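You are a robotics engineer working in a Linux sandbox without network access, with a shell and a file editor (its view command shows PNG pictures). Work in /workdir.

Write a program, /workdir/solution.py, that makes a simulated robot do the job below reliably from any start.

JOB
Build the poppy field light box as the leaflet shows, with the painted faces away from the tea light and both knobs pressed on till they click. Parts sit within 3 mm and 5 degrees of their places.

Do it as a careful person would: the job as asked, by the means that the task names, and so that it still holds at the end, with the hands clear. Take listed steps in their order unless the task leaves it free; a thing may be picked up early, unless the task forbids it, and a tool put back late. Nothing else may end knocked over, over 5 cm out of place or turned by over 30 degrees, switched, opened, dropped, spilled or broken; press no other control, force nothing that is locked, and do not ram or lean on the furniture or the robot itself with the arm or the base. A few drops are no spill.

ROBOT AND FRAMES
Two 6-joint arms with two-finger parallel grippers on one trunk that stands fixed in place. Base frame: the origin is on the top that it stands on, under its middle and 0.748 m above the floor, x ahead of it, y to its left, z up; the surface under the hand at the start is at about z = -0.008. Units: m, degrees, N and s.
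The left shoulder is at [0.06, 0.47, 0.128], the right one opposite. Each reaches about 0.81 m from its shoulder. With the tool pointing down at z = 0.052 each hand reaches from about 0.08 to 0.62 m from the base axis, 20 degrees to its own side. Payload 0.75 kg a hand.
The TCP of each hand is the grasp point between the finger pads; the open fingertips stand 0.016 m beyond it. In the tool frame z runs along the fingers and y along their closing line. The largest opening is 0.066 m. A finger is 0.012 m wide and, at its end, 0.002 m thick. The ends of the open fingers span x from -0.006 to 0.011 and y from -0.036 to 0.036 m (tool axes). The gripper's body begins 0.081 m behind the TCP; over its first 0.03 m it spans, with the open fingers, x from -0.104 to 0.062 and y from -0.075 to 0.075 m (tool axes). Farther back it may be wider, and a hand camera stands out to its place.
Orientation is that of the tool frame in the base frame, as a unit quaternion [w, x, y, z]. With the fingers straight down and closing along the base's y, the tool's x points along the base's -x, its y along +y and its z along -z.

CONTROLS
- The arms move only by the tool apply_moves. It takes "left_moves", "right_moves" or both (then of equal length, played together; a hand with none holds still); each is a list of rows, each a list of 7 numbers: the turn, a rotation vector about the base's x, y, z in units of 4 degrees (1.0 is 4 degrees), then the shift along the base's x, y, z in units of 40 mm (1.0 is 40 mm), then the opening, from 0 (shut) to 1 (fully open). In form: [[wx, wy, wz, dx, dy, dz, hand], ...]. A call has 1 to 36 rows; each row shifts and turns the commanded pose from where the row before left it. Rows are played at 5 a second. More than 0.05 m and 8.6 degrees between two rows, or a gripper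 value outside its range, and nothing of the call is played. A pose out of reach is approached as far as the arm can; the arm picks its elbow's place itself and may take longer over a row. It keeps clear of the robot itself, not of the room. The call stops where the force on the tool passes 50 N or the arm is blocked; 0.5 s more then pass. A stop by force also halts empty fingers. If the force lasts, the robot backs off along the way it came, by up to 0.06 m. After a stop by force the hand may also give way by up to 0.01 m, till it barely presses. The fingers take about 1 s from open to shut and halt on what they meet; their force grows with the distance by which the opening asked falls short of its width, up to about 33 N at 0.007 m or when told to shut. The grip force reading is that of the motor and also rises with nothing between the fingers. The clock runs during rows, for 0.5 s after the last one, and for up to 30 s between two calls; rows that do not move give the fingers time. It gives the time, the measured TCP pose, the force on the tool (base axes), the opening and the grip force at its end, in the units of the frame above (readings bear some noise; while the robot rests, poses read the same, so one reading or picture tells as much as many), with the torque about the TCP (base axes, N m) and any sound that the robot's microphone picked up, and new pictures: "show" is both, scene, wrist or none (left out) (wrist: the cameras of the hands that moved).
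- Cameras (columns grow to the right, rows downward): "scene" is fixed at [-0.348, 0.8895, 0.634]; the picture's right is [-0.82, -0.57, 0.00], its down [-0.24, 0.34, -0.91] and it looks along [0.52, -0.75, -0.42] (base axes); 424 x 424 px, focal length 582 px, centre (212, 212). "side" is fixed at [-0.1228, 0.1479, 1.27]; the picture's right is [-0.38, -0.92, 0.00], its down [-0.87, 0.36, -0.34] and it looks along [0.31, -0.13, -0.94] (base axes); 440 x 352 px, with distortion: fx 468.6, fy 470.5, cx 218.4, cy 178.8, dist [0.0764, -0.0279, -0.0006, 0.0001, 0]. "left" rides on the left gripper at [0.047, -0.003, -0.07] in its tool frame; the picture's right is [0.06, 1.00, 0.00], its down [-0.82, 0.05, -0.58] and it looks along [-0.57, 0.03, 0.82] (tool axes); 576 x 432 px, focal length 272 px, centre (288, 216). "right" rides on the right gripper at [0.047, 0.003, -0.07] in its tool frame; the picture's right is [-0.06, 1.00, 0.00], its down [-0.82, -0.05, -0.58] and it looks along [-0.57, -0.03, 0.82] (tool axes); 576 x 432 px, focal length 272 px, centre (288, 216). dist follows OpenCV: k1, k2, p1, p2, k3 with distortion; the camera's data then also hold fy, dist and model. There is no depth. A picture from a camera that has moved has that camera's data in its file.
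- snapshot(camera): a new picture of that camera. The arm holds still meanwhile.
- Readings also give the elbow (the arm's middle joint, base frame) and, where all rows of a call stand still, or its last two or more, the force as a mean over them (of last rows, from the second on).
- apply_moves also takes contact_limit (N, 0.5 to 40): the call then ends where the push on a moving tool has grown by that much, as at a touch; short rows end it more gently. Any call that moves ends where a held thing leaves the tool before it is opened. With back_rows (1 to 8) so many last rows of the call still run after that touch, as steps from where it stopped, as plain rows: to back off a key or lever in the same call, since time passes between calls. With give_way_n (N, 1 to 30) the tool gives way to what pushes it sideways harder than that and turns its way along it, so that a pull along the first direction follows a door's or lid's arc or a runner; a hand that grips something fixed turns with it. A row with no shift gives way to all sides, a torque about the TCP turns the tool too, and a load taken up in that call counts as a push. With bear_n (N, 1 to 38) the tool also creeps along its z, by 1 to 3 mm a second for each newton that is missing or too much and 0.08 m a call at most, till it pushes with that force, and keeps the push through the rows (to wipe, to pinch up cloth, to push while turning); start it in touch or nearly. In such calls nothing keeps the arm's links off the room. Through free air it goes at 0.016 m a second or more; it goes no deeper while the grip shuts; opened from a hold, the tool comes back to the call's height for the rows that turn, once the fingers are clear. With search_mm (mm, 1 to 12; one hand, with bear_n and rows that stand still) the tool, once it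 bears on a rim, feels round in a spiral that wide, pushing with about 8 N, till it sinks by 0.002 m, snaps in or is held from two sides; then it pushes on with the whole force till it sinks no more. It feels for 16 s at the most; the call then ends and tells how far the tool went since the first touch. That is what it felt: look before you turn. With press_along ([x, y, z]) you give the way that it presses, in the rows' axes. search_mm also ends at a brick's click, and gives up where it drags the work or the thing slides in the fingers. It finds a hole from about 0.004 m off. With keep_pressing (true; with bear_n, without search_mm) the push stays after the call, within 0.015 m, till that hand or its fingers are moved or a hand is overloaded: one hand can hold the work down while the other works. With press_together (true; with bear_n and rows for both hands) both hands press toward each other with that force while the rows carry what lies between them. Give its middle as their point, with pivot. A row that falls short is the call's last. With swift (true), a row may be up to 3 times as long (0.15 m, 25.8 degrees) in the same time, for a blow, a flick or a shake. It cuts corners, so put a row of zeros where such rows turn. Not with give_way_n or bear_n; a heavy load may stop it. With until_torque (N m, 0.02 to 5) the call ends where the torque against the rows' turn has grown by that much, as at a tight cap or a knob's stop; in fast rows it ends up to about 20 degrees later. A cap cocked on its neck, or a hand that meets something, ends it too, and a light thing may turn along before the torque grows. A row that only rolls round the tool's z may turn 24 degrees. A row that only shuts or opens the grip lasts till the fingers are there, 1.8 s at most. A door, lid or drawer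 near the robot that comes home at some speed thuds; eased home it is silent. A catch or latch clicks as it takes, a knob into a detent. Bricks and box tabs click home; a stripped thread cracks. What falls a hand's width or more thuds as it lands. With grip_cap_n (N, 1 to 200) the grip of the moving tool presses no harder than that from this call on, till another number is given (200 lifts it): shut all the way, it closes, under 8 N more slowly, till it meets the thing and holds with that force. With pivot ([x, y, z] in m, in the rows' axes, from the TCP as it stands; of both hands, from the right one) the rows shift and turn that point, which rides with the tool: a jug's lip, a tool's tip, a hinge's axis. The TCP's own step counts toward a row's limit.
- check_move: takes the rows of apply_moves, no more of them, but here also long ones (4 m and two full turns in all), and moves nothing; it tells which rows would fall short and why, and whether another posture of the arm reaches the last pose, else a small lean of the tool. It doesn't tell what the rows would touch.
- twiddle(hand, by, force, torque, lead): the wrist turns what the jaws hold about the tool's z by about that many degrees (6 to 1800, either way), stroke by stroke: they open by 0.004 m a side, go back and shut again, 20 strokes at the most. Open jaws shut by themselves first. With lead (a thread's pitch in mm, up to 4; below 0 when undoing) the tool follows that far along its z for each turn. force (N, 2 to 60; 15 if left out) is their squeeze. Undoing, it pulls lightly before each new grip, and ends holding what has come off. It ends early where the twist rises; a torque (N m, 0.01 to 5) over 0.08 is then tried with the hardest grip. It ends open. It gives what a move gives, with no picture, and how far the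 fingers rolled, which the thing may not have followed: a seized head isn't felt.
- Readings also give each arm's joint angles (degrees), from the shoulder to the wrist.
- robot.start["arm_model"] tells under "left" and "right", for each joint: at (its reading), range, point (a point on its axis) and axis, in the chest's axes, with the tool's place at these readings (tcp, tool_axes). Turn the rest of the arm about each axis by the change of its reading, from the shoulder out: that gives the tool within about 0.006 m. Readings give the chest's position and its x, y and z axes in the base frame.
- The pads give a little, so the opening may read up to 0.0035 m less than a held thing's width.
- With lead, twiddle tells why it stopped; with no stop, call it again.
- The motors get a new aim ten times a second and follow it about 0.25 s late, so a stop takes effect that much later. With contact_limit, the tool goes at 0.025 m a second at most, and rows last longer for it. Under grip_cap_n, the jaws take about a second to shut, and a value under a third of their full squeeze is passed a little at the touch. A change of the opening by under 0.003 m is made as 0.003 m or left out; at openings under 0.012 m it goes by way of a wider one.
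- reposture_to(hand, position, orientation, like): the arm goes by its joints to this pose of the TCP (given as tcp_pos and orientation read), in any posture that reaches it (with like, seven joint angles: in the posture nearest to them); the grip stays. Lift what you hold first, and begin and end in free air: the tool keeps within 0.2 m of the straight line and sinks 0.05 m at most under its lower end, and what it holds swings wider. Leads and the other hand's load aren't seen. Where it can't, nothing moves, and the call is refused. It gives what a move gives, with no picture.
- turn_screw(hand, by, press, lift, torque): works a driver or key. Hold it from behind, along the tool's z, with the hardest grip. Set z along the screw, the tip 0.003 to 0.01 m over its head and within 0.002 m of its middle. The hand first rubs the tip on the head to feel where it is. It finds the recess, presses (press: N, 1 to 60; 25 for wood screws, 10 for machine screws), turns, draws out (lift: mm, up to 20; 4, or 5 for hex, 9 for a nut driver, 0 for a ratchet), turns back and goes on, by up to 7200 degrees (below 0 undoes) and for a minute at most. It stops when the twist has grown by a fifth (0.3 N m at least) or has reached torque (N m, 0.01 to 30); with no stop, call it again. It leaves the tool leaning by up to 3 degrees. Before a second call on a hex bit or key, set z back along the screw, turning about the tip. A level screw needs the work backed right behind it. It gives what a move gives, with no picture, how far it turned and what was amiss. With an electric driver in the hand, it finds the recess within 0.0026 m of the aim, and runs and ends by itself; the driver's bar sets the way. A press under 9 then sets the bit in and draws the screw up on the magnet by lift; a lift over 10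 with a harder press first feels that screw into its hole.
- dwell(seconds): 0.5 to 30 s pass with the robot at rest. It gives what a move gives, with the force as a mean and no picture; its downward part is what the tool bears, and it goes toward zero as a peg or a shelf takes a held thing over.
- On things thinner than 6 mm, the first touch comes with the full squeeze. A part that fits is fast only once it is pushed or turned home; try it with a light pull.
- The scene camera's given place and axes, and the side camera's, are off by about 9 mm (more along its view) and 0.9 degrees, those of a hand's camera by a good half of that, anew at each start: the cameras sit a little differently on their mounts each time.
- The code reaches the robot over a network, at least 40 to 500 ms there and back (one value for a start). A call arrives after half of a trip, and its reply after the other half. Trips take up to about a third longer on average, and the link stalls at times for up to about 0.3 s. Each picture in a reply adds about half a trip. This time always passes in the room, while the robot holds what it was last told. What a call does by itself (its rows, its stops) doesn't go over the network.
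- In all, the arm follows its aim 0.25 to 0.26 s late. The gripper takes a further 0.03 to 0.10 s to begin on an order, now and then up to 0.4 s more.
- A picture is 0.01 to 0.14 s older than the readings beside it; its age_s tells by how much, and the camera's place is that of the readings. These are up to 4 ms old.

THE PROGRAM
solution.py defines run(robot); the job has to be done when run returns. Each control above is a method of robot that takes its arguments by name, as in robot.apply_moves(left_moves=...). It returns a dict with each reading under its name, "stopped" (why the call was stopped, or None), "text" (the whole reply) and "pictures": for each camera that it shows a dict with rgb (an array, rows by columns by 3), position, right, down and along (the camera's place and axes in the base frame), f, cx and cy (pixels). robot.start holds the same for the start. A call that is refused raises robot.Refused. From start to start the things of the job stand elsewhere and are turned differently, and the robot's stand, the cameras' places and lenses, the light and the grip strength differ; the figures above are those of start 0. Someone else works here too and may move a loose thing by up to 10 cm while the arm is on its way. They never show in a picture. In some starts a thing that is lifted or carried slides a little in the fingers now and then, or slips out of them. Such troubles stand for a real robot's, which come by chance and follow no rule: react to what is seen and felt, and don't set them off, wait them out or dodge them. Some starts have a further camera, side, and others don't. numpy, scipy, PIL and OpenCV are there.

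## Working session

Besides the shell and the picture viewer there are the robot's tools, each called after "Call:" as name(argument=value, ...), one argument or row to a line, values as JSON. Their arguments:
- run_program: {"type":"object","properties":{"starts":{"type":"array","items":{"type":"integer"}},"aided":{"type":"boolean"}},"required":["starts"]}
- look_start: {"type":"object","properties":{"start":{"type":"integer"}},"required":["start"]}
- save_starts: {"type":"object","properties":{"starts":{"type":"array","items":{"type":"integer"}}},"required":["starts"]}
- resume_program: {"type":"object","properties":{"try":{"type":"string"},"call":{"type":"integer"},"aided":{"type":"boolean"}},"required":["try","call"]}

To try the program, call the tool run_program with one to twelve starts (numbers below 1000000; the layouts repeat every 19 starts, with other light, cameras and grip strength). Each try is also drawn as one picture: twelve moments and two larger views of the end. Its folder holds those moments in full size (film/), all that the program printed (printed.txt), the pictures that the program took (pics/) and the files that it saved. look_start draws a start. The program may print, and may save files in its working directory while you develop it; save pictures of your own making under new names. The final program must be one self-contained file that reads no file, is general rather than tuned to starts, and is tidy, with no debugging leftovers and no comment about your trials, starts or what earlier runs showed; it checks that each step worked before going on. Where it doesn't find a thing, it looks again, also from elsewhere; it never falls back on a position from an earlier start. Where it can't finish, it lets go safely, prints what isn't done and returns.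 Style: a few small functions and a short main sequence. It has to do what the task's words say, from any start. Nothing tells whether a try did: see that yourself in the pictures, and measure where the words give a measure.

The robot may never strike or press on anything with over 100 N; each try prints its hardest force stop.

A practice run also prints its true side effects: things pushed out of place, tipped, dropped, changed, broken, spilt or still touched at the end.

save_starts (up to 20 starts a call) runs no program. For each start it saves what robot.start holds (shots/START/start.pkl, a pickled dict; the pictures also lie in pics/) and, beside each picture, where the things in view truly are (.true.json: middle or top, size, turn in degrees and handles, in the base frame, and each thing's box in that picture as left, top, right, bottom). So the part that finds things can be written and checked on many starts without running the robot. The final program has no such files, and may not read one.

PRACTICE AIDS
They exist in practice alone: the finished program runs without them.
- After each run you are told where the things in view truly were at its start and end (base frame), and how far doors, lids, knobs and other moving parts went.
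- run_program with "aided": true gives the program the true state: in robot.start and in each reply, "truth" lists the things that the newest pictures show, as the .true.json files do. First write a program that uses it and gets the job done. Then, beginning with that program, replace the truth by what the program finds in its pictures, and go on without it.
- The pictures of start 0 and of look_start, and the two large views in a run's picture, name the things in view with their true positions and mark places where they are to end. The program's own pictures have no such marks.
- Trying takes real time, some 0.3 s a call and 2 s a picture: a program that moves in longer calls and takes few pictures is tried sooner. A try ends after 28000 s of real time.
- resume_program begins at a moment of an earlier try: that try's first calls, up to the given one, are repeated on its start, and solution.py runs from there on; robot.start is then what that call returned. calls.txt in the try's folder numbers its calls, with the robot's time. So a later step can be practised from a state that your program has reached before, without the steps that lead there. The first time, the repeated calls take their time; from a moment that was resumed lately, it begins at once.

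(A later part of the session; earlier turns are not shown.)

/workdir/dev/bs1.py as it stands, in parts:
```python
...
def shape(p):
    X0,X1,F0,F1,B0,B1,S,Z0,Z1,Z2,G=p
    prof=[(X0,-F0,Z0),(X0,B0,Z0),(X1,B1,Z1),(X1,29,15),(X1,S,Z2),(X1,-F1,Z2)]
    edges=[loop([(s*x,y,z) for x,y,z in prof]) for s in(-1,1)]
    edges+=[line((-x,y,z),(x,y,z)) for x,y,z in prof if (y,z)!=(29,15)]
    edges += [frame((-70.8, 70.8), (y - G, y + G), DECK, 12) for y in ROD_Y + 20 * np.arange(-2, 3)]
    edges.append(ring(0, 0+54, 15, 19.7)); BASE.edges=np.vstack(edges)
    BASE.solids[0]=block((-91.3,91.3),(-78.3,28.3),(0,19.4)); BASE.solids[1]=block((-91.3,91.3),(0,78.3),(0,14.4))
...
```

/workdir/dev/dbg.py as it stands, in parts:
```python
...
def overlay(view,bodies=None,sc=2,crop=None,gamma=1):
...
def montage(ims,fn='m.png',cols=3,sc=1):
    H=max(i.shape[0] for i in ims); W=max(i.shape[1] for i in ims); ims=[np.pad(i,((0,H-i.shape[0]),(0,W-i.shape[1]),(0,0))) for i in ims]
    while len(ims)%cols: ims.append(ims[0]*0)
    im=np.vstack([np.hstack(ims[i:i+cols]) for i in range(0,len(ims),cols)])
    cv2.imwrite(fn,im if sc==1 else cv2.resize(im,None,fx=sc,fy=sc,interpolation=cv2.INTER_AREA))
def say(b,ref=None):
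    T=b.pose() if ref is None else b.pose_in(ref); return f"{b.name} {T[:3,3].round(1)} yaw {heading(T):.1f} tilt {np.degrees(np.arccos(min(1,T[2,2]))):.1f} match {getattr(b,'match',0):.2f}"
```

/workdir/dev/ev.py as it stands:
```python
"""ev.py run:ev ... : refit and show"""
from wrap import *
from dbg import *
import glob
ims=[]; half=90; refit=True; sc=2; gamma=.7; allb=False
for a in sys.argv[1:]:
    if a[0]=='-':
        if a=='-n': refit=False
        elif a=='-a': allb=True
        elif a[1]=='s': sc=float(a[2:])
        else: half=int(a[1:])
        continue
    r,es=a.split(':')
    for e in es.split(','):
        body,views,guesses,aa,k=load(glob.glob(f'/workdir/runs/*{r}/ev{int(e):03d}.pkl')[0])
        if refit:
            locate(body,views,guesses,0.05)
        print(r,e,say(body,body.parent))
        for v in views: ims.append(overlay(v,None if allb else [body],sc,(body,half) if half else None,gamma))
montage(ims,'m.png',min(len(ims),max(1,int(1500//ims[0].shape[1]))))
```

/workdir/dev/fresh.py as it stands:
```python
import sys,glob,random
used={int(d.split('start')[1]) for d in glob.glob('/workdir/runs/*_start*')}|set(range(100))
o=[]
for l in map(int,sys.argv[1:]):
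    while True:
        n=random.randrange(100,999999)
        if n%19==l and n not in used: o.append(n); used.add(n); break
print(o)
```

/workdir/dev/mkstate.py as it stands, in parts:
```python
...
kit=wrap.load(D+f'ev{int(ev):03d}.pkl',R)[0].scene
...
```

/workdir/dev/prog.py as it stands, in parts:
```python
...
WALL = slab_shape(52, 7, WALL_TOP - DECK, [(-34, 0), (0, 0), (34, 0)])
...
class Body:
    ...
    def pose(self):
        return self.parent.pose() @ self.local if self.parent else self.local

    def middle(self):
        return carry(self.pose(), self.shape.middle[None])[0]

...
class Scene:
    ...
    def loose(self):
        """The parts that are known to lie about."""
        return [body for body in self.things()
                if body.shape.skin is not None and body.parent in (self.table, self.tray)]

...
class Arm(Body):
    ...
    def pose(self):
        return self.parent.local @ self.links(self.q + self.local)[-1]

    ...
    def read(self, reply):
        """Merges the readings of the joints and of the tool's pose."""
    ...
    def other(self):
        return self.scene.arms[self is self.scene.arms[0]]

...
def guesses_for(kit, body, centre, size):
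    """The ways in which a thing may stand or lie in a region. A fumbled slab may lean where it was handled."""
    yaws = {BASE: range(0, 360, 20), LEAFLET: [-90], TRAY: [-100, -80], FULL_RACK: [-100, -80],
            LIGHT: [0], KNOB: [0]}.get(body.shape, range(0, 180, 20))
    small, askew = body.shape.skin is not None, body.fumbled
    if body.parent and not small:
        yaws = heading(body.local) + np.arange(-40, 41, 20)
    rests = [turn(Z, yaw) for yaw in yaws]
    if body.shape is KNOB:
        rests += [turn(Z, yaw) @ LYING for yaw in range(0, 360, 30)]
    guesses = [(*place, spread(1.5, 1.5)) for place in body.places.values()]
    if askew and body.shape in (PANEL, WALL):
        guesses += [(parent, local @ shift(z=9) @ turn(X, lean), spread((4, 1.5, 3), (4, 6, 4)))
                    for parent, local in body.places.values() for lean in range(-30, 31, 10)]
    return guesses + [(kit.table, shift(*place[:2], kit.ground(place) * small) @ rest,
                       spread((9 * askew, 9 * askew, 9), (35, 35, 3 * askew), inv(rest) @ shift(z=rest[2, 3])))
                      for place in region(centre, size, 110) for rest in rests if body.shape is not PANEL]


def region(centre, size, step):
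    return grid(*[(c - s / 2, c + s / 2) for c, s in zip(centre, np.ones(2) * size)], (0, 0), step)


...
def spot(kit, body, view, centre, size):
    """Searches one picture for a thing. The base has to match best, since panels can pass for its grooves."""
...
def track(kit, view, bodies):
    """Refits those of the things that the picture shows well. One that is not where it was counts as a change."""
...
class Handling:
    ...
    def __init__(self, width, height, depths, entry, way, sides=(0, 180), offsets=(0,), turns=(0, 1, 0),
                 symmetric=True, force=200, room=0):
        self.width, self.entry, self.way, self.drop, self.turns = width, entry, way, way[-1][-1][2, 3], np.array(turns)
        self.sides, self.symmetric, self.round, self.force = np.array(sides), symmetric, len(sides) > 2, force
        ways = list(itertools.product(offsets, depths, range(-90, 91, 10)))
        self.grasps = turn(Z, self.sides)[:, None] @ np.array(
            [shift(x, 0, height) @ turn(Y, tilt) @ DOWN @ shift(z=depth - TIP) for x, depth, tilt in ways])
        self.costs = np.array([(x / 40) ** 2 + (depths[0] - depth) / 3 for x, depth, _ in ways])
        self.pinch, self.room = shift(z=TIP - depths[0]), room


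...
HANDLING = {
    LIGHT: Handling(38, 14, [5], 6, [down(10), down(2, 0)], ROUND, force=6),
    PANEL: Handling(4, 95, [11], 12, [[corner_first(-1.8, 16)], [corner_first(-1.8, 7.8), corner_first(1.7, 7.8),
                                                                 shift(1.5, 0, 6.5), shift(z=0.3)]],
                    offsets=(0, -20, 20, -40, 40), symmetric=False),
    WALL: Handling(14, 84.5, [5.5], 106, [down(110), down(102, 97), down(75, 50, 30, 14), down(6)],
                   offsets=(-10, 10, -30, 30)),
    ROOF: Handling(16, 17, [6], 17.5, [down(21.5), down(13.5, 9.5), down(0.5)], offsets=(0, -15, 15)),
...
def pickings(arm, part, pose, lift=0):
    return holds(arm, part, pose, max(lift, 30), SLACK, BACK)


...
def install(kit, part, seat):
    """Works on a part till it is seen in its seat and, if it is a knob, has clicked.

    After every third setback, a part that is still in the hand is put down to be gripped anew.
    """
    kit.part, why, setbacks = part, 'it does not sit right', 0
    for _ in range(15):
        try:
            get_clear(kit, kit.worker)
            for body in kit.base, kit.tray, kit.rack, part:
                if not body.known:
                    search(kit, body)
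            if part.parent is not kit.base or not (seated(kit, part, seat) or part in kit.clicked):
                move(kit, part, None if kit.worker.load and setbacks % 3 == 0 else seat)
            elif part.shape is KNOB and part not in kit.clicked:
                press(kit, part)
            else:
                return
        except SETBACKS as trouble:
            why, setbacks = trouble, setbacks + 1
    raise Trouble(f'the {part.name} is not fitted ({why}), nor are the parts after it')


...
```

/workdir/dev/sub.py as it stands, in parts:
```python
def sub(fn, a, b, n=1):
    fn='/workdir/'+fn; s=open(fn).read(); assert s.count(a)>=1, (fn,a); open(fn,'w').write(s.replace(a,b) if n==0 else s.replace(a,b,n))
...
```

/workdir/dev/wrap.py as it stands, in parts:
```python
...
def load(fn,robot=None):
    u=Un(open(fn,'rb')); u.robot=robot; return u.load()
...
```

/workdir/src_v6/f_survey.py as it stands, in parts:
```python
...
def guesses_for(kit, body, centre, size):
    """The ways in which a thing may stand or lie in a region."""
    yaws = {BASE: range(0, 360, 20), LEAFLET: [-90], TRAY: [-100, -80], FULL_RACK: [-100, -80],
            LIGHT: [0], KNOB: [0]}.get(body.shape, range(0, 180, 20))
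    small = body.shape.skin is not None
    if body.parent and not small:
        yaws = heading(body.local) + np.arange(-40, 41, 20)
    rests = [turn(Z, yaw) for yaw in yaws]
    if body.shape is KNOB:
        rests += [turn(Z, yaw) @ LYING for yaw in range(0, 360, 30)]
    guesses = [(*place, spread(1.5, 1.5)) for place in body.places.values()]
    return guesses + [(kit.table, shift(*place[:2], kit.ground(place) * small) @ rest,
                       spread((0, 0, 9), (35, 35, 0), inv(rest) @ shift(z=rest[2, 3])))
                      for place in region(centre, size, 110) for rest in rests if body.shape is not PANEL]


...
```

```bash
cd /workdir/runs; sed -n 331,366p 049_start851698/dev.txt | cut -c1-170; echo ------; sed -n 131,212p 049_start656762/dev.txt | cut -c1-150; echo -----; sed -n 579,642p 049_start656762/dev.txt | cut -c1-150
```

```text
STEP 6 c227 side wall
PLAN c227 side wall right tilt 20/20 base [-80. -25.  20.]
  travel c228 left [ 25.  -5.  84.  -0. 101.   0.] err [ 0.1  0.5 -0.6 -0.   0.5  0.4]
  travel c230 right [ 66.   2. 107. -25.  66.  74.] err [-0.1 -0.2  0.4  0.2 -0.4 -0.1]
  ev117 c231 r  ok  parts board [ 234.7 -237.5   -0. ] yaw -93.9 tilt 0.0 match 0.96 on table n [72] S0 0.1s
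  ev118 c231 r  ok  side wall [-81.8  67.8   6. ] yaw 90.1 tilt 0.0 match 0.99 on parts board n [86] S0 0.1s
  settle 0.78 in 1
  settle 0.52 in 0
 squeeze c235 0 -> 13.2 F 23.9
   ! 237 ['stopped in row 8 (right hand): the held thing left the tool; the commanded pose is now the measured one']
  TROUBLE 237 the right arm stopped: stopped in row 8 (right hand): the held thing left the tool; the commanded pose is now the measured one
 squeeze c238 0 -> 0.0 F 17.6
  travel c239 right [ 53.   7.  77.   8. 105.  51.] err [ 0.1 -0.4 -1.3 -0.3  0.6  0.7]
  MOVED c240 side wall [-17.  21.  -2.] at [ 289. -195.   40.] yaw -95.0 tilt 27
  MOVED c240 side wall [ 0. -8.  1.] at [ 306. -224.   43.] yaw -95.0 tilt 10
  ev119 c240 r  ok  base [177.5   6.    0. ] yaw -165.8 tilt 0.0 match 0.95 on table n [165] S0 0.1s
  ev120 c240 r  ok  parts board [ 234.9 -237.9   -0. ] yaw -93.9 tilt 0.0 match 0.92 on table n [121] S0 0.0s
  ev121 c240 r  ok  roof [ -0. -68.   6.] yaw 180.0 tilt 0.0 match 0.94 on parts board n [191] S0 0.1s
  ev122 c240 r  BAD side wall [-29.4  68.2   6. ] yaw 89.6 tilt 0.0 match 0.45 on parts board n [132] S0 0.0s
  ev123 c240 r G36 BAD side wall [-29.4  68.2   6. ] yaw 89.6 tilt 0.0 match 0.68 on parts board n [166] S0 2.7s
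  ev124 c240 r  BAD knob [44.9 30.1  6. ] yaw 91.7 tilt 0.0 match 0.17 on parts board n [30] S0 0.1s
  ev125 c240 r  BAD knob [-3.1 19.3 14. ] yaw 25.8 tilt 83.2 match 0.32 on parts board n [37] S0 0.1s
  ev126 c240 r G52 BAD knob [-3.1 19.3 14. ] yaw 25.8 tilt 83.2 match 0.61 on parts board n [41] S0 1.6s
  ev127 c240 r G44 ok  side wall [-71.   49.1   9.3] yaw 90.0 tilt 27.4 match 0.90 on parts board n [132] S0 3.1s
  ev128 c240 r  ok  side wall [-71.   49.    9.4] yaw 90.1 tilt 27.4 match 0.91 on parts board n [132] S0 0.0s
PLAN c240 side wall right tilt 33/20 base [-80. -25.  20.]
  travel c241 right [ 25.   3. 112.  29.  75.   9.] err [-0.3 -0.7  0.   0.4  0.1  0.5]
  ev129 c242 r  ok  parts board [ 234.8 -237.8   -0. ] yaw -94.0 tilt 0.0 match 0.83 on table n [60] S0 0.1s
  ev130 c242 r  ok  parts board [ 234.2 -241.9   -0. ] yaw -94.0 tilt 0.0 match 0.85 on table n [57] S0 0.0s
  ev131 c242 r  ok  side wall [-72.2  48.6  10.1] yaw 90.1 tilt 28.3 match 0.81 on parts board n [109] S0 0.1s
  settle 1.73 in 2
  settle 7.23 in 3
 squeeze c250 0 -> 0.0 F 18.8
 squeeze c251 21 -> 21.0 F 0.1
  TROUBLE 253 the side wall was missed
  travel c255 right [ 50.  -1.  86.  11.  77. 130.] err [ 0.9  1.1 -1.6 -2.1  0.7  1.3]
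------
STEP 1 c76 blue panel
PLAN c76 blue panel left tilt 0/0 base [ 0. 15.  8.]
  travel c77 right [ 25.  -5.  86.  -0. 100.   0.] err [-0.1 -0.   0.7 -0.1 -0.5  0.2]
  travel c80 left [ 55.  -6. 111.   1.  74. -26.] err [-0.1  0.  -0.  -0.  -0.2 -0.1]
  ev066 c81 l  ok  blue panel [  0.  -35.4   6.2] yaw 0.0 tilt 0.6 match 0.99 on panel rack n [59] S0 0.1s
  settle 0.30 in 0
  settle 0.63 in 0
 squeeze c84 0 -> 3.1 F 28.8
  travel c88 left [ 63.  46.  28.   1. 104. -23.] err [ 0.1  0.4 -1.   0.2  0.5  0.3]
  travel c90 right [ 92.   8. 134. -96.  53. 134.] err [0.1 0.  0.  0.1 0.1 0.1]
  ev067 c91 r  ok  base [293.  -17.1   0. ] yaw -84.2 tilt 0.0 match 0.89 on table n [336] S0 0.1s
  ev068 c91 r  ok  base [292.8 -17.2   0. ] yaw -84.2 tilt 0.0 match 0.90 on table n [336] S0 0.1s
  ev069 c91 r  ok  blue panel [ -0.6  -0.1 100.7] yaw -180.0 tilt 179.9 match 0.95 on left tool n [117] S0 0.0s
 measure c91 in base [ 1.3 13.8 77.5] in tool [ -0.6  -0.1 100.7]
 BIAS panel 0 0.1 -1.1 0.8
  settle 1.85 in 0
 lower c91 z76.9 err [ 1.3 -1.2  0.6] [-0.2 -0.1  0.1]
  settle 2.09 in 0
 lower c92 z29.7 err [-0.9  1.2 -3.3] [ 0.1  0.4 -0.2]
  ev070 c94 r+l  ok  base [292.9 -17.1   0. ] yaw -84.2 tilt 0.0 match 0.87 on table n [302, 143] S0 0.2s
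  ev071 c94 r+l  ok  base [292.9 -17.1   0. ] yaw -84.2 tilt 0.0 match 0.87 on table n [302, 143] S0 0.1s
  ev072 c94 r+l  ok  blue panel [ -1.   -0.1 100.4] yaw 180.0 tilt 179.9 match 0.92 on left tool n [91, 26] S0 0.1s
 measure c94 in base [-2.4 16.  26.8] in tool [ -1.   -0.1 100.4]
 BIAS panel 1 1.0 -1.2 0.5
  settle 0.58 in 2
 lower c96 z27.7 err [-0.6  0.   0.2] [-0.1  0.1  0.1]
 lower c97 z19.5 err [0.2 0.2 0.9] [ 0.  -0.2  0.1]
 lower c100 z19.5 err [0.6 0.3 3.3] [ 0.3 -0.7  0.1]
 NUDGE 3 False
 RETRY
  settle 0.74 in 1
 lower c102 z29.7 err [0.5 0.3 0.5] [-0.1  0.   0.2]
  ev073 c104 r+l  ok  base [292.9 -17.1   0. ] yaw -84.2 tilt 0.0 match 0.88 on table n [312, 146] S0 0.2s
  ev074 c104 r+l  ok  base [292.9 -17.1   0. ] yaw -84.2 tilt 0.0 match 0.88 on table n [312, 146] S0 0.1s
  ev075 c104 r+l  ok  blue panel [ -1.2  -0.4 100.5] yaw -179.9 tilt 179.6 match 0.94 on left tool n [89, 26] S0 0.1s
 measure c104 in base [-1.1 14.9 29.8] in tool [ -1.2  -0.4 100.5]
 BIAS panel 1 0.1 -0.3 0.5
  settle 0.65 in 1
 lower c105 z27.7 err [ 0.4 -0.4 -0.2] [ 0.1 -0.1 -0.1]
 lower c106 z19.5 err [0.2 0.1 1.4] [ 0.2  0.1 -0.2]
 lower c109 z19.5 err [-0.5  0.6  0.7] [ 0.3 -0.5  0. ]
 NUDGE 3 True
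 lower c111 z14.5 err [-0.2  0.3 -0.3] [ 0.  -0.3  0. ]
 NUDGE 2 True
 lower c114 z8.3 err [ 1.6 -0.3  4.9] [ 0.5 -0.9 -0. ]
 NUDGE 3 False
 RETRY
  settle 0.61 in 1
 lower c116 z29.7 err [ 0.1 -0.2  0.9] [ 0.1 -0.1 -0.2]
  ev076 c118 r+l  ok  base [292.9 -17.4   0. ] yaw -84.2 tilt 0.0 match 0.87 on table n [312, 146] S0 0.3s
  ev077 c118 r+l  ok  base [292.9 -17.5   0. ] yaw -84.2 tilt 0.0 match 0.87 on table n [312, 146] S0 0.1s
  ev078 c118 r+l  ok  blue panel [-7.5 -0.  99.9] yaw -179.9 tilt 175.6 match 0.91 on left tool n [75, 26] S0 0.1s
 measure c118 in base [ 4.3 14.7 30.9] in tool [-7.5 -0.  99.9]
 BIAS panel 1 0.2 -0.9 1.3
  TROUBLE 118 the left arm does not reach so far
 squeeze c119 0 -> 3.1 F 29.3
PLAN c120 blue panel left tilt 1/0 base [ 0. 15.  8.]
  travel c121 left [ 64.  50.  28.  -1. 105. -23.] err [ 0.  -0.3  0.2 -0.1 -0.3  0.1]
  travel c124 right [  35.   45.   50.   42.  102. -112.] err [-0.  -0.3  0.1 -0.3 -0.2 -0.2]
  ev079 c125 r  ok  base [292.8 -17.5   0. ] yaw -84.2 tilt 0.0 match 0.92 on table n [274] S0 0.2s
  ev080 c125 r  ok  blue panel [-8.1  0.4 99.6] yaw 179.9 tilt 175.3 match 0.88 on left tool n [98] S0 0.1s
  ev081 c125 r  ok  blue panel [-8.1  0.4 99.6] yaw 179.9 tilt 175.3 match 0.88 on left tool n [98] S0 0.1s
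 measure c125 in base [ 1.8 16.4 45.5] in tool [-8.1  0.4 99.6]
 BIAS panel 0 -0.7 -1.0 0.8
  settle 2.76 in 0
 lower c125 z43.0 err [1.8 1.4 2.5] [ 0.5 -0.7  0.2]
  TROUBLE 125 the left arm does not reach so far
 squeeze c126 0 -> 3.1 F 29.0
PLAN c126 blue panel left tilt 1/0 base [ 0. 15.  8.]
  travel c127 left [ 64.  50.  28.  -1. 105. -23.] err [-0.1 -0.1 -0.1 -0.1 -0.3  0. ]
  travel c130 right [ 87.  44.  58. -35.  93. 110.] err [-0.  -0.4  0.5  0.4 -0.4  0.1]
  ev082 c131 r  ok  base [292.9 -17.7   0. ] yaw -84.2 tilt 0.0 match 0.90 on table n [398] S0 0.2s
  ev083 c131 r  ok  base [293. -18.   0.] yaw -84.3 tilt 0.0 match 0.90 on table n [398] S0 0.1s
  ev084 c131 r  ok  blue panel [-8.2 -0.1 99.4] yaw 179.9 tilt 175.5 match 0.90 on left tool n [91] S0 0.1s
 measure c131 in base [ 1.4 16.3 44.3] in tool [-8.2 -0.1 99.4]
 BIAS panel 0 -0.7 -1.2 0.9
  settle 2.29 in 0
 lower c131 z43.0 err [1.4 1.3 1.4] [ 0.2 -0.1  0.3]
  TROUBLE 131 the left arm does not reach so far
 squeeze c132 0 -> 3.1 F 28.4
PLAN c132 blue panel left tilt 0/1 panel rack [  0. -35.   6.]
  travel c134 left [ 57.  -6.  93.  -1.  95. -24.] err [-0.1 -0.3  0.9  0.1 -0.6  0.2]
-----
STEP 8 c372 roof
  travel c373 right [ 25.  -5.  85.  -0. 100.   0.] err [-0.   0.5 -0.5 -0.2  0.5  0.3]
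  travel c375 left [63. 41. 42.  8. 98. 80.] err [-0.1  0.5 -0.7  0.   0.4 -0.5]
  ev192 c376 l  ok  base [292.8 -19.4   0. ] yaw -83.6 tilt 0.0 match 0.87 on table n [83] S0 0.1s
  ev193 c376 l  ok  base [292.9 -19.1   0. ] yaw -83.6 tilt 0.0 match 0.87 on table n [83] S0 0.0s
  ev194 c376 l  ok  blue panel [-0.3 15.   8. ] yaw 0.1 tilt 0.1 match 0.85 on base n [47] S0 0.0s
  ev195 c376 l  ok  purple panel [-0.1 -5.   8.1] yaw 0.1 tilt 0.0 match 0.84 on base n [68] S0 0.0s
  ev196 c376 l  ok  yellow panel [ -0.1 -25.    8. ] yaw 0.0 tilt 0.2 match 0.91 on base n [80] S0 0.0s
  ev197 c376 l  ok  red panel [ -0.  -45.6   8.1] yaw 0.0 tilt 0.2 match 0.83 on base n [86] S0 0.0s
  ev198 c376 l  ok  green panel [ -0.3 -64.9   8.1] yaw -0.1 tilt 0.1 match 0.94 on base n [51] S0 0.0s
LEANS [0, 0, 0, 0, 0]
PLAN c376 roof right tilt 0/0 base [  0. -25. 108.]
  travel c377 left [ 25.  -5.  85.   0. 100.  -0.] err [-0.1  0.1  0.3  0.1  0.1 -0. ]
  travel c378 right [ 45.  -5. 125.   0.  60. -50.] err [ 0.3 -0.3  0.2 -0.1 -0.   0.4]
  ev199 c379 r  ok  parts board [ 334.  -252.6   -0. ] yaw -84.1 tilt 0.0 match 0.99 on table n [41] S0 0.1s
  ev200 c379 r  ok  roof [  0.4 -67.8   6. ] yaw -180.0 tilt 0.0 match 0.94 on parts board n [102] S0 0.1s
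  settle 0.89 in 0
  settle 0.63 in 0
 squeeze c382 0 -> 15.3 F 29.0
  travel c385 right [ 65.  28.  60.   0.  92. -31.] err [ 0.1 -0.1  0.1  0.1 -0.2 -0. ]
  travel c386 left [ 31.  19. 119. 102.  83.  36.] err [ 0.3 -0.4  0.3  0.  -0.7  0.5]
  ev201 c387 l  ok  base [292.7 -19.1   0. ] yaw -83.4 tilt 0.0 match 0.87 on table n [146] S0 0.1s
  ev202 c387 l  ok  base [292.8 -18.8   0. ] yaw -83.4 tilt 0.0 match 0.87 on table n [146] S0 0.0s
  ev203 c387 l  ok  roof [ 0.3  0.1 34. ] yaw -179.8 tilt 178.8 match 0.80 on right tool n [184] S0 0.1s
  ev204 c387 l  ok  roof [ 0.6  0.2 35.1] yaw -179.8 tilt 178.7 match 0.80 on right tool n [185] S0 0.1s
 measure c387 in base [ -0.9 -26.  147.9] in tool [ 0.3  0.1 34. ]
 BIAS roof 0 -0.1 -0.2 8.9
  settle 3.87 in 0
 lower c387 z155.6 err [ 0.9  1.  -7.7] [ 0.3  1.  -0.3]
  settle 0.93 in 0
 lower c388 z132.0 err [ 0.   0.3 -2. ] [ 0.4  0.2 -0.2]
  ev205 c390 l+r  ok  base [292.7 -19.2   0. ] yaw -83.4 tilt 0.0 match 0.88 on table n [142, 0] S0 0.1s
  ev206 c390 l+r  ok  base [292.7 -19.1   0. ] yaw -83.4 tilt 0.0 match 0.88 on table n [142, 0] S0 0.1s
  ev207 c390 l+r  ok  roof [ 0.6  0.2 35.2] yaw -179.7 tilt 178.7 match 0.72 on right tool n [184, 71] S0 0.2s
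  ev208 c390 l+r  ok  roof [ 0.7  0.2 35.2] yaw -179.8 tilt 178.7 match 0.71 on right tool n [184, 72] S0 0.1s
  ev209 c390 l+r  ok  roof [ 1.1 -0.  34.8] yaw -179.8 tilt 178.7 match 0.71 on right tool n [184, 69] S0 0.2s
 measure c390 in base [  0.7 -25.6 129.6] in tool [ 0.6  0.2 35.2]
 BIAS roof 1 -0.6 0.3 9.2
  settle 0.47 in 5
 lower c395 z130.0 err [ 0.3 -0.1  0.6] [-0.1 -0.1 -0. ]
 lower c396 z122.0 err [-0.3  0.4  0.1] [0.2 0.2 0. ]
 lower c397 z118.0 err [-0.5 -0.5  1.1] [0.1 0.1 0. ]
  MOVED c398 yellow wheat p [-3.  0.  0.] at [267. -25.  53.] yaw -84.0 tilt 4
  ev210 c398 l  ok  base [292.7 -19.    0. ] yaw -83.5 tilt 0.0 match 0.87 on table n [141] S0 0.1s
  ev211 c398 l  ok  base [292.7 -19.    0. ] yaw -83.5 tilt 0.0 match 0.87 on table n [141] S0 0.1s
  ev212 c398 l  ok  roof [ 0.5  0.2 35.5] yaw -179.7 tilt 178.8 match 0.78 on right tool n [177] S0 0.1s
  ev213 c398 l  ok  roof [ 0.5  0.1 35.5] yaw -179.7 tilt 178.9 match 0.79 on right tool n [177] S0 0.1s
 measure c398 in base [  0.4 -24.3 118.9] in tool [ 0.5  0.2 35.5]
 BIAS roof 0 -1.1 0.1 9.9
 OFFSET c398 roof aside 0.8 above 1.0
 lower c399 z109.0 err [-1.  -0.3  0.8] [ 0.1  0.1 -0.1]
  ev214 c400 l  ok  base [292.7 -19.    0. ] yaw -83.5 tilt 0.0 match 0.86 on table n [148] S0 0.1s
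  ev215 c400 l  ok  base [292.6 -19.    0. ] yaw -83.5 tilt 0.0 match 0.85 on table n [148] S0 0.1s
  ev216 c400 l  ok  roof [ 0.6  0.2 35.4] yaw -179.8 tilt 178.8 match 0.75 on right tool n [165] S0 0.0s
  ev217 c400 l  ok  roof [ 0.4  0.1 35.3] yaw -179.8 tilt 178.9 match 0.76 on right tool n [165] S0 0.0s
 measure c400 in base [  1.  -24.6 109.9] in tool [ 0.6  0.2 35.4]
 BIAS roof 0 -0.7 0.3 9.9
 OFFSET c400 roof aside 1.2 above 1.0
 squeeze c401 23 -> 23.5 F 0.1
  MOVED c404 case roof [  3. 237. 103.] at [271. -26. 116.] yaw -84.0 tilt 0
  ev218 c405 l+r  ok  base [292.7 -19.1   0. ] yaw -83.5 tilt 0.0 match 0.86 on table n [148, 30] S0 0.2s
  ev219 c405 l+r  ok  base [292.7 -19.1   0. ] yaw -83.5 tilt 0.0 match 0.86 on table n [148, 30] S0 0.1s
  ev220 c405 l+r  ok  roof [  0.7 -24.6 108.9] yaw 179.9 tilt 0.2 match 0.81 on base n [183, 84] S0 0.1s
 OFFSET c405 roof aside 0.9 above 0.6
```

```bash
cd /workdir/dev; export OMP_NUM_THREADS=1; python - <<'EOF'
import pickle,glob
for f in sorted(glob.glob('/workdir/runs/049*/calls.pkl')):
    C=pickle.load(open(f,'rb')); print(f.split('/')[3],[n for n,name,kw,o in C if name=='reposture_to'],open(f.replace('calls.pkl','dev.txt')).read().count('TROUBLE'),open(f.replace('calls.pkl','dev.txt')).read().count('RETRY'))
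EOF
grep -h TROUBLE ../runs/049_start{10526,238147,921996,337253,646955,94322,700955,88549,61342,67822}/dev.txt; python ev.py -0 -s1.2 049_start851698:123,131
```

```text
049_start10526 [1, 3, 361] 1 1
049_start238147 [1, 3] 0 0
049_start337253 [1, 3, 289] 1 0
049_start61342 [1, 3] 2 0
049_start646955 [1, 3, 234] 1 0
049_start656762 [1, 3, 78] 3 2
049_start67822 [1, 3, 413] 0 3
049_start700955 [1, 3, 371] 2 0
049_start851698 [1, 3, 307, 405] 16 0
049_start88549 [1, 3, 244] 0 2
049_start921996 [1, 3, 253] 0 1
049_start94322 [1, 3] 1 0
  TROUBLE 57 the right arm stopped: out of reach
  TROUBLE 295 the roof has moved
  TROUBLE 338 the knob was missed
  TROUBLE 75 the tea light has moved
  TROUBLE 46 the tea light has moved
  TROUBLE 348 the right arm does not reach so far
  TROUBLE 189 no free way for the right arm
  TROUBLE 213 no free way for the right arm
049_start851698 123 side wall [ 303.7 -227.6    6. ] yaw -3.9 tilt 0.0 match 0.69
049_start851698 131 side wall [-71.5  48.5   9.7] yaw 90.3 tilt 27.7 match 0.79
```

View /workdir/dev/m.png

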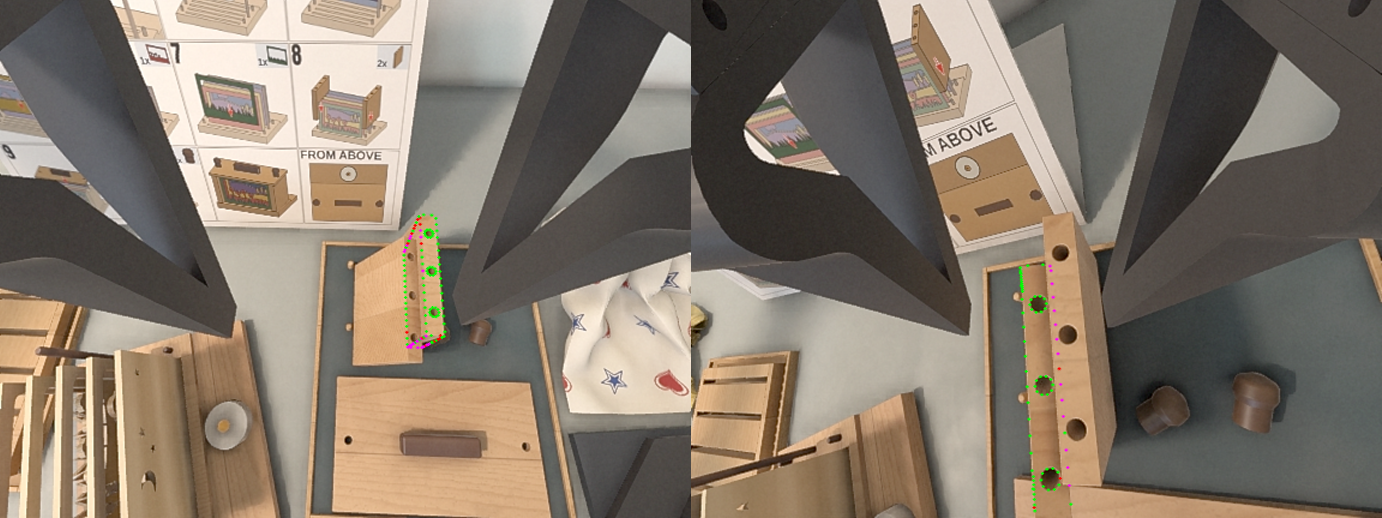

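```bash
cd /workdir/dev; export OMP_NUM_THREADS=1; cat mkstate.py; cat > /tmp/e5.py <<'EOF'
from sub import *
sub('src/f_survey.py','''    """The ways in which a thing may stand or lie in a region. A fumbled slab may lean where it was handled."""
''','''    """The ways in which a thing may stand or lie in a region. After a fumble, a slab may lean where it belongs."""
''')
sub('src/f_survey.py','''    small, askew = body.shape.skin is not None, body.fumbled
''','''    small = body.shape.skin is not None
    askew = body.fumbled or body.shape is WALL and any(other.fumbled for other in kit.bodies)
''')
sub('src/h_handle.py','''            for body in kit.base, kit.tray, kit.rack, part:
''','''            for body in kit.base, kit.tray, kit.rack, part, *kit.walls:
''')
sub('src/g_job.py','''offsets=(-10, 10, -30, 30)),''','''offsets=(-10, 10, -30, 30, -46, 46)),''')
sub('src/g_job.py','''[(x / 40) ** 2 + (depths[0] - depth) / 3 for''','''[(x / 40) ** 2 + 15 * (abs(x) > 40) + (depths[0] - depth) / 3 for''')
EOF
python - < /tmp/e5.py; bash build.sh; awk 'length>120' prog.py; python --version; ls ../runs/049_start851698/state*
```

```text
"""mkstate.py RUN EV STATE CALL: a state file from the kit in an ev file"""
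import sys,wrap,types
run,ev,st,call=sys.argv[1:5]; D=f'/workdir/runs/{run}/'
R=wrap.Log(types.SimpleNamespace(start=None,Refused=None))
_,i,start=wrap.load(D+f'state{st}.pkl',R)
kit=wrap.load(D+f'ev{int(ev):03d}.pkl',R)[0].scene
wrap.dump(f'/workdir/dev/state{call}.pkl',(kit,i,start)); print(i,kit.worker.side,kit.worker.load and kit.worker.load.name)
Python 3.13.15
../runs/049_start851698/state106.pkl
../runs/049_start851698/state135.pkl
../runs/049_start851698/state168.pkl
../runs/049_start851698/state199.pkl
../runs/049_start851698/state227.pkl
../runs/049_start851698/state48.pkl
../runs/049_start851698/state75.pkl
```

```bash
cd /workdir/dev; export OMP_NUM_THREADS=1; cat > /tmp/t50.py <<'EOF'
import sys; sys.path.insert(0,'/workdir/dev')
from wrap import *
from dbg import *
body,views,*_=load('/workdir/runs/049_start851698/ev119.pkl'); kit=body.scene; v=views[0]
track(kit,v,[kit.base,kit.tray,kit.rack,*kit.loose()])
print([(w.known,say(w,kit.tray)) for w in kit.walls])
spot(kit,kit.part,v,kit.part.middle()[:2],110)
for w in kit.walls:
    if not w.known: spot(kit,w,v,w.middle()[:2],110)
print([(w.known,w is kit.part,say(w,kit.tray)) for w in kit.walls])
how=HANDLING[WALL]
for w in kit.walls:
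  for arm in kit.arms:
    c=pickings(arm,w,w.pose()); s,k=np.unravel_index(c.argmin(),c.shape); print(arm.side,c.min(),how.grasps[s,k][:3,3].round())
montage([overlay(v,kit.walls,2,(kit.part,110),.8)],'m.png',1)
EOF
python /tmp/t50.py
```

```text
[(True, 'side wall [-26.9  69.3   5.7] yaw 90.3 tilt 7.7 match 0.74'), (False, 'side wall [-84.   65.8 112.3] yaw 90.3 tilt 0.2 match 0.99')]
[(True, False, 'side wall [-27.   69.3   5.7] yaw 90.3 tilt 7.7 match 0.74'), (True, True, 'side wall [-70.9  48.8   9.4] yaw 90.0 tilt 27.4 match 0.91')]
left inf [-20.   0.  84.]
right 16.39034013142324 [46.  0. 95.]
left inf [-20.   0.  84.]
right 22.631453857569177 [-55.   0.  90.]
```

```bash
cd /workdir/dev; export OMP_NUM_THREADS=1; python mkstate.py 049_start851698 119 227 240; echo '{"state":"/workdir/dev/state240.pkl","upto":8}' > cfg.json
```

```text
6 right None
```

Call:
resume_program(
  try="049_start851698",
  call=240,
  aided=true,
)

```text
start 851698: the program ran to its end; ended at 808 s after 100 calls; force stops 0; side effects: none; picture: runs/050_start851698/film.png
truly, at the start (base frame, m): grooved base middle [0.184, 0.004, 0.055], turned -167.0 degrees; green grass panel middle [0.294, 0.211, 0.048], turned -95.0 degrees; red poppy panel middle [0.186, 0.22, 0.048], turned -95.0 degrees; yellow wheat panel middle [0.33, 0.208, 0.048], turned -95.0 degrees; purple hill panel middle [0.258, 0.214, 0.048], turned -95.0 degrees; blue sky panel middle [0.222, 0.217, 0.048], turned -95.0 degrees; side wall middle [0.31, -0.164, 0.042], turned -95.0 degrees; side wall middle [0.306, -0.216, 0.042], turned -95.0 degrees; case roof middle [0.168, -0.235, 0.01], turned -95.0 degrees; electric tea light middle [0.338, -0.289, 0.016], turned 30.0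 degrees; dark wooden knob middle [0.266, -0.289, 0.007], turned 160.0 degrees; dark wooden knob middle [0.26, -0.25, 0.007], turned 112.0 degrees; light box leaflet middle [0.499, -0.025, 0.124], turned -95.0 degrees; case parts board middle [0.236, -0.24, 0.0], turned -95.0 degrees; cut-out board middle [0.258, 0.214, 0.001], turned -95.0 degrees; napkin middle [0.314, -0.459, 0.019], its own corners [[0.337, -0.381, -0.006], [0.407, -0.516, -0.001], [0.271, -0.558, -0.008], [0.187, -0.403, -0.007]], 31% lying open
truly, at the end (base frame, m): grooved base middle [0.182, 0.004, 0.055], turned -167.0 degrees; green grass panel middle [0.167, 0.068, 0.05], turned -167.0 degrees; red poppy panel middle [0.171, 0.048, 0.05], turned -167.0 degrees; yellow wheat panel middle [0.177, 0.029, 0.05], turned -167.0 degrees; purple hill panel middle [0.181, 0.009, 0.05], turned -167.0 degrees; blue sky panel middle [0.185, -0.01, 0.05], turned -167.0 degrees; side wall middle [0.255, 0.047, 0.056], turned 13.0 degrees; side wall middle [0.098, 0.01, 0.056], turned -166.0 degrees; case roof middle [0.168, -0.236, 0.01], turned -95.0 degrees; electric tea light middle [0.194, -0.048, 0.018], turned 141.0 degrees; dark wooden knob middle [0.264, -0.294, 0.007], turned -134.0 degrees; dark wooden knob middle [0.263, -0.25, 0.007], turned 46.0 degrees; case parts board middle [0.236, -0.242, 0.0], turned -95.0 degrees; napkin middle [0.314, -0.459, 0.019], its own corners [[0.337, -0.381, -0.006], [0.407, -0.516, -0.001], [0.271, -0.558, -0.008], [0.187, -0.403, -0.007]], 31% lying open; cut-out board middle [0.257, 0.215, 0.001], turned -95.0 degrees; light box leaflet middle [0.499, -0.025, 0.124], turned -95.0 degrees
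RESULT te1.8 bl0.7 pu0.2 ye0.9 re0.9 gr0.8 si1.0 si0.6 ro283.8 kn317.3/81 kn328.1/81  clicks 0
calls 340 pics 25 sim 807 real 718 cpu 18
```

```bash
cd /workdir/runs; echo '{}' > ../dev/cfg.json; grep -n "PLAN\|TROUBLE\|RETRY\|MOVED" 050_start851698/dev.txt | cut -c1-130; for s in 10526 700955 94322; do echo == $s; grep -B7 -A3 "TROUBLE" 049_start$s/dev.txt | cut -c1-190; done
```

```text
13:PLAN c242 side wall right tilt 64/60 base [-80. -25.  20.]
69:  MOVED c286 side wall [-34. 242.  16.] at [255.  47.  56.] yaw 13.0 tilt 0
70:  MOVED c286 side wall [ 0.  7. -1.] at [ 306. -217.   42.] yaw -95.0 tilt 0
76:PLAN c287 side wall right tilt 14/0 base [ 80. -25.  20.]
83:  TROUBLE 291 the side wall has moved
84:PLAN c291 side wall right tilt 0/0 base [ 80. -25.  20.]
125:  MOVED c324 grooved base [-2.  0.  0.] at [181.   4.  55.] yaw -167.0 tilt 0
126:  MOVED c324 blue sky panel [-2.  0.  0.] at [184. -10.  50.] yaw -167.0 tilt 0
134:  MOVED c326 red poppy pane [-2.  0.  0.] at [170.  48.  50.] yaw -167.0 tilt 0
142:  MOVED c330 side wall [-157.  -37.    0.] at [98. 10. 56.] yaw -166.0 tilt 0
== 10526
  ev052 c56 l  ok  tea light [ 3.8  0.1 25. ] yaw -40.5 tilt 169.4 match 0.77 on right tool n [72] S0 0.0s
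  ev053 c56 l  ok  tea light [ 4.6  0.2 25.3] yaw -40.5 tilt 169.4 match 0.75 on right tool n [72] S0 0.0s
 measure c56 in base [ -0.3  52.9 156.7] in tool [ 3.8  0.1 25. ]
 BIAS light 0 -0.1 1.0 -1.1
  settle 1.21 in 0
 lower c56 z157.3 err [ 0.5 -1.1 -0.5] [-0.7 -0.5  0.3]
   ! 57 ['right hand out of reach, approached as far as the arm can: row 10 (row 10: the arm would meet the other arm; short by 0.006 m and 0.0 degrees)']
  TROUBLE 57 the right arm stopped: out of reach
 squeeze c58 0 -> 36.1 F 3.8
PLAN c59 tea light right tilt 10/10 base [ 0. 54.  9.]
  travel c60 right [66. 36. 48. -7. 86. 30.] err [-0.1  0.  -0.2  0.4 -0.2  0. ]
== 700955
  travel c45 right [  22.   16.  102.   15.   79. -144.] err [-0.1 -0.   0.3 -0.1  0.  -0. ]
  MOVED c46 electric tea l [12. 68.  0.] at [ 355. -217.   15.] yaw -173.0 tilt 0
  MOVED c46 dark wooden kn [-1. -4. -1.] at [ 272. -233.    5.] yaw -110.0 tilt 81
  ev048 c46 r  ok  parts board [ 262.3 -218.5   -0. ] yaw -87.5 tilt 0.0 match 0.94 on table n [149] S0 0.1s
  ev049 c46 r  BAD tea light [72.3 84.1  6. ] yaw 86.3 tilt 0.0 match 0.00 on parts board n [77] S0 0.1s
  ev050 c46 r G1 ok  tea light [ 360.5 -219.4    6. ] yaw -0.6 tilt 0.0 match 0.81 on table n [46] S0 0.1s
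  ev051 c46 r  ok  tea light [ 4.9 98.1  6. ] yaw 86.8 tilt 0.0 match 0.83 on parts board n [46] S0 0.0s
  TROUBLE 46 the tea light has moved
PLAN c47 tea light right tilt 20/20 base [ 0. 54.  9.]
  travel c48 right [ 27.   8. 114.  25.  57. -88.] err [ 0.2  0.  -0.2 -0.1  0.2  0.1]
  ev052 c49 r  ok  tea light [ 5.2 98.5  6. ] yaw 86.0 tilt 0.0 match 0.80 on parts board n [75] S0 0.1s
--
  ev193 c347 l  ok  base [233.7  41.4   0. ] yaw -12.3 tilt 0.0 match 0.97 on table n [86] S0 0.1s
  ev194 c347 l  ok  knob [-0.5 -3.9 28.1] yaw 124.2 tilt 166.7 match 0.85 on right tool n [24] S0 0.0s
  ev195 c347 l  ok  knob [-0.6 -4.  28.3] yaw 124.0 tilt 166.3 match 0.86 on right tool n [24] S0 0.0s
 measure c347 in base [-80.  -24.7 119.1] in tool [-0.5 -3.9 28.1]
 BIAS knob 0 -0.4 -1.0 -0.4
 OFFSET c347 knob aside 0.3 above 1.2
 squeeze c348 27 -> 26.9 F 0.1
  TROUBLE 348 the right arm does not reach so far
  MOVED c350 dark wooden kn [-129.  266.  114.] at [144.  37. 120.] yaw 165.0 tilt 0
  ev196 c351 l+r  ok  base [233.7  41.4   0. ] yaw -12.3 tilt 0.0 match 0.97 on table n [86, 13] S0 0.2s
  ev197 c351 l+r  ok  knob [-79.7 -24.5 117.2] yaw -100.0 tilt 0.3 match 0.93 on base n [34, 27] S0 0.0s
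== 94322
STEP 0 c73 tea light
PLAN c73 tea light right tilt 0/0 base [ 0. 54.  9.]
  travel c74 right [ 34.   8. 110.  -1.  64. -65.] err [ 0.  -0.   0.3 -0.3 -0.4  0.1]
  MOVED c75 electric tea l [-27. -25.   0.] at [ 333. -293.   19.] yaw -97.0 tilt 0
  ev069 c75 r  BAD tea light [ 14.7 104.    6. ] yaw 90.4 tilt 0.0 match 0.00 on parts board n [74] S0 0.1s
  ev070 c75 r G1 ok  tea light [ 336.3 -288.1    6. ] yaw -3.5 tilt 0.0 match 0.90 on table n [75] S0 0.1s
  ev071 c75 r  ok  tea light [40. 77.  6.] yaw 86.0 tilt 0.0 match 0.89 on parts board n [75] S0 0.0s
  TROUBLE 75 the tea light has moved
PLAN c76 tea light right tilt 0/0 base [ 0. 54.  9.]
  travel c77 right [ 33.   1. 118.  -1.  62. -82.] err [ 0.  -0.2  0.3  0.3 -0.2  0.2]
  ev072 c78 r  ok  parts board [ 259.2 -248.    -0. ] yaw -90.0 tilt 0.0 match 0.83 on table n [54] S0 0.1s
```

```bash
cd /workdir/runs; for s in 61342 646955; do echo == $s; grep -B6 -A4 "TROUBLE" 049_start$s/dev.txt | cut -c1-150; done; cd ../dev; python fresh.py 12 13 14 15 16 17 18 12 14 16 18 4
```

```text
== 61342
  ev110 c180 l  ok  panel rack [221.3 241.4  -0. ] yaw -90.0 tilt 0.0 match 0.94 on table n [67] S0 0.1s
  ev111 c180 l  ok  red panel [ -0.  -72.6   6.1] yaw -0.0 tilt 0.4 match 0.94 on panel rack n [56] S0 0.0s
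  settle 0.05 in 1
  settle 0.61 in 1
 squeeze c185 0 -> 3.0 F 19.9
  travel c189 left [ 77.  41.  33.  -1. 117. -12.] err [-0.   0.6 -1.3 -0.1  0.2 -0. ]
  TROUBLE 189 no free way for the right arm
  travel c192 right [104.  -4. 132. -68.  39.  99.] err [-0.1 -0.2 -0.1  0.8 -0.3 -1.2]
  ev112 c193 r  ok  base [217.   10.2  -0. ] yaw -90.4 tilt 0.0 match 0.77 on table n [315] S0 0.1s
  ev113 c193 r  ok  base [217.3  10.7  -0. ] yaw -90.4 tilt 0.0 match 0.77 on table n [315] S0 0.1s
  ev114 c193 r  ok  red panel [  2.4   0.1 101.4] yaw -179.9 tilt 169.8 match 0.90 on left tool n [99] S0 0.0s
--
  ev124 c213 l+r  ok  base [216.9  10.1  -0. ] yaw -90.4 tilt 0.0 match 0.78 on table n [94, 265] S0 0.3s
  ev125 c213 l+r  ok  base [216.9  10.1  -0. ] yaw -90.4 tilt 0.0 match 0.78 on table n [94, 265] S0 0.1s
  ev126 c213 l+r  ok  red panel [  0. -45.   7.] yaw -0.0 tilt 1.0 match 0.86 on base n [58, 95] S0 0.1s
 OFFSET c213 red panel aside 0.0 above -0.6
STEP 5 c213 green panel
PLAN c213 green panel left tilt 0/0 base [  0. -65.   8.]
  TROUBLE 213 no free way for the right arm
PLAN c213 green panel left tilt 0/0 base [  0. -65.   8.]
  travel c216 right [ 25.  -5.  85.  -0. 100.   0.] err [-0.   0.1  0.  -0.4 -0.1  0.4]
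  travel c217 left [ 49.  -9. 114.   1.  76. -39.] err [ 0.2  0.2  0.2 -0.3 -0.   0.2]
  ev127 c218 l  ok  panel rack [221.3 241.6  -0. ] yaw -90.0 tilt 0.0 match 0.97 on table n [99] S0 0.1s
== 646955
  ev228 c332 r  ok  parts board [ 306.9 -226.6   -0. ] yaw -89.9 tilt 0.0 match 0.92 on table n [161] S0 0.1s
  ev229 c332 r  ok  knob [82.7 34.7  6. ] yaw 87.7 tilt 0.0 match 0.97 on parts board n [27] S0 0.1s
  settle 0.74 in 0
  settle 0.51 in 0
 squeeze c335 0 -> 0.0 F 18.2
 squeeze c336 27 -> 27.0 F 0.0
  TROUBLE 338 the knob was missed
  travel c340 right [ 30.  -6.  89.  -6. 107. -60.] err [ 0.1 -0.   0.1  0.  -0.   0.1]
  MOVED c341 dark wooden kn [47. 19.  0.] at [ 380. -234.   13.] yaw -91.0 tilt 0
  ev230 c341 r  ok  base [321.7   5.2   0. ] yaw 88.6 tilt 0.0 match 0.89 on table n [119] S0 0.1s
  ev231 c341 r  ok  parts board [ 306.8 -226.6   -0. ] yaw -89.9 tilt 0.0 match 0.97 on table n [211] S0 0.0s
[49488, 942489, 243461, 581358, 585558, 592247, 227657, 30545, 123495, 782303, 784167, 309191]
```

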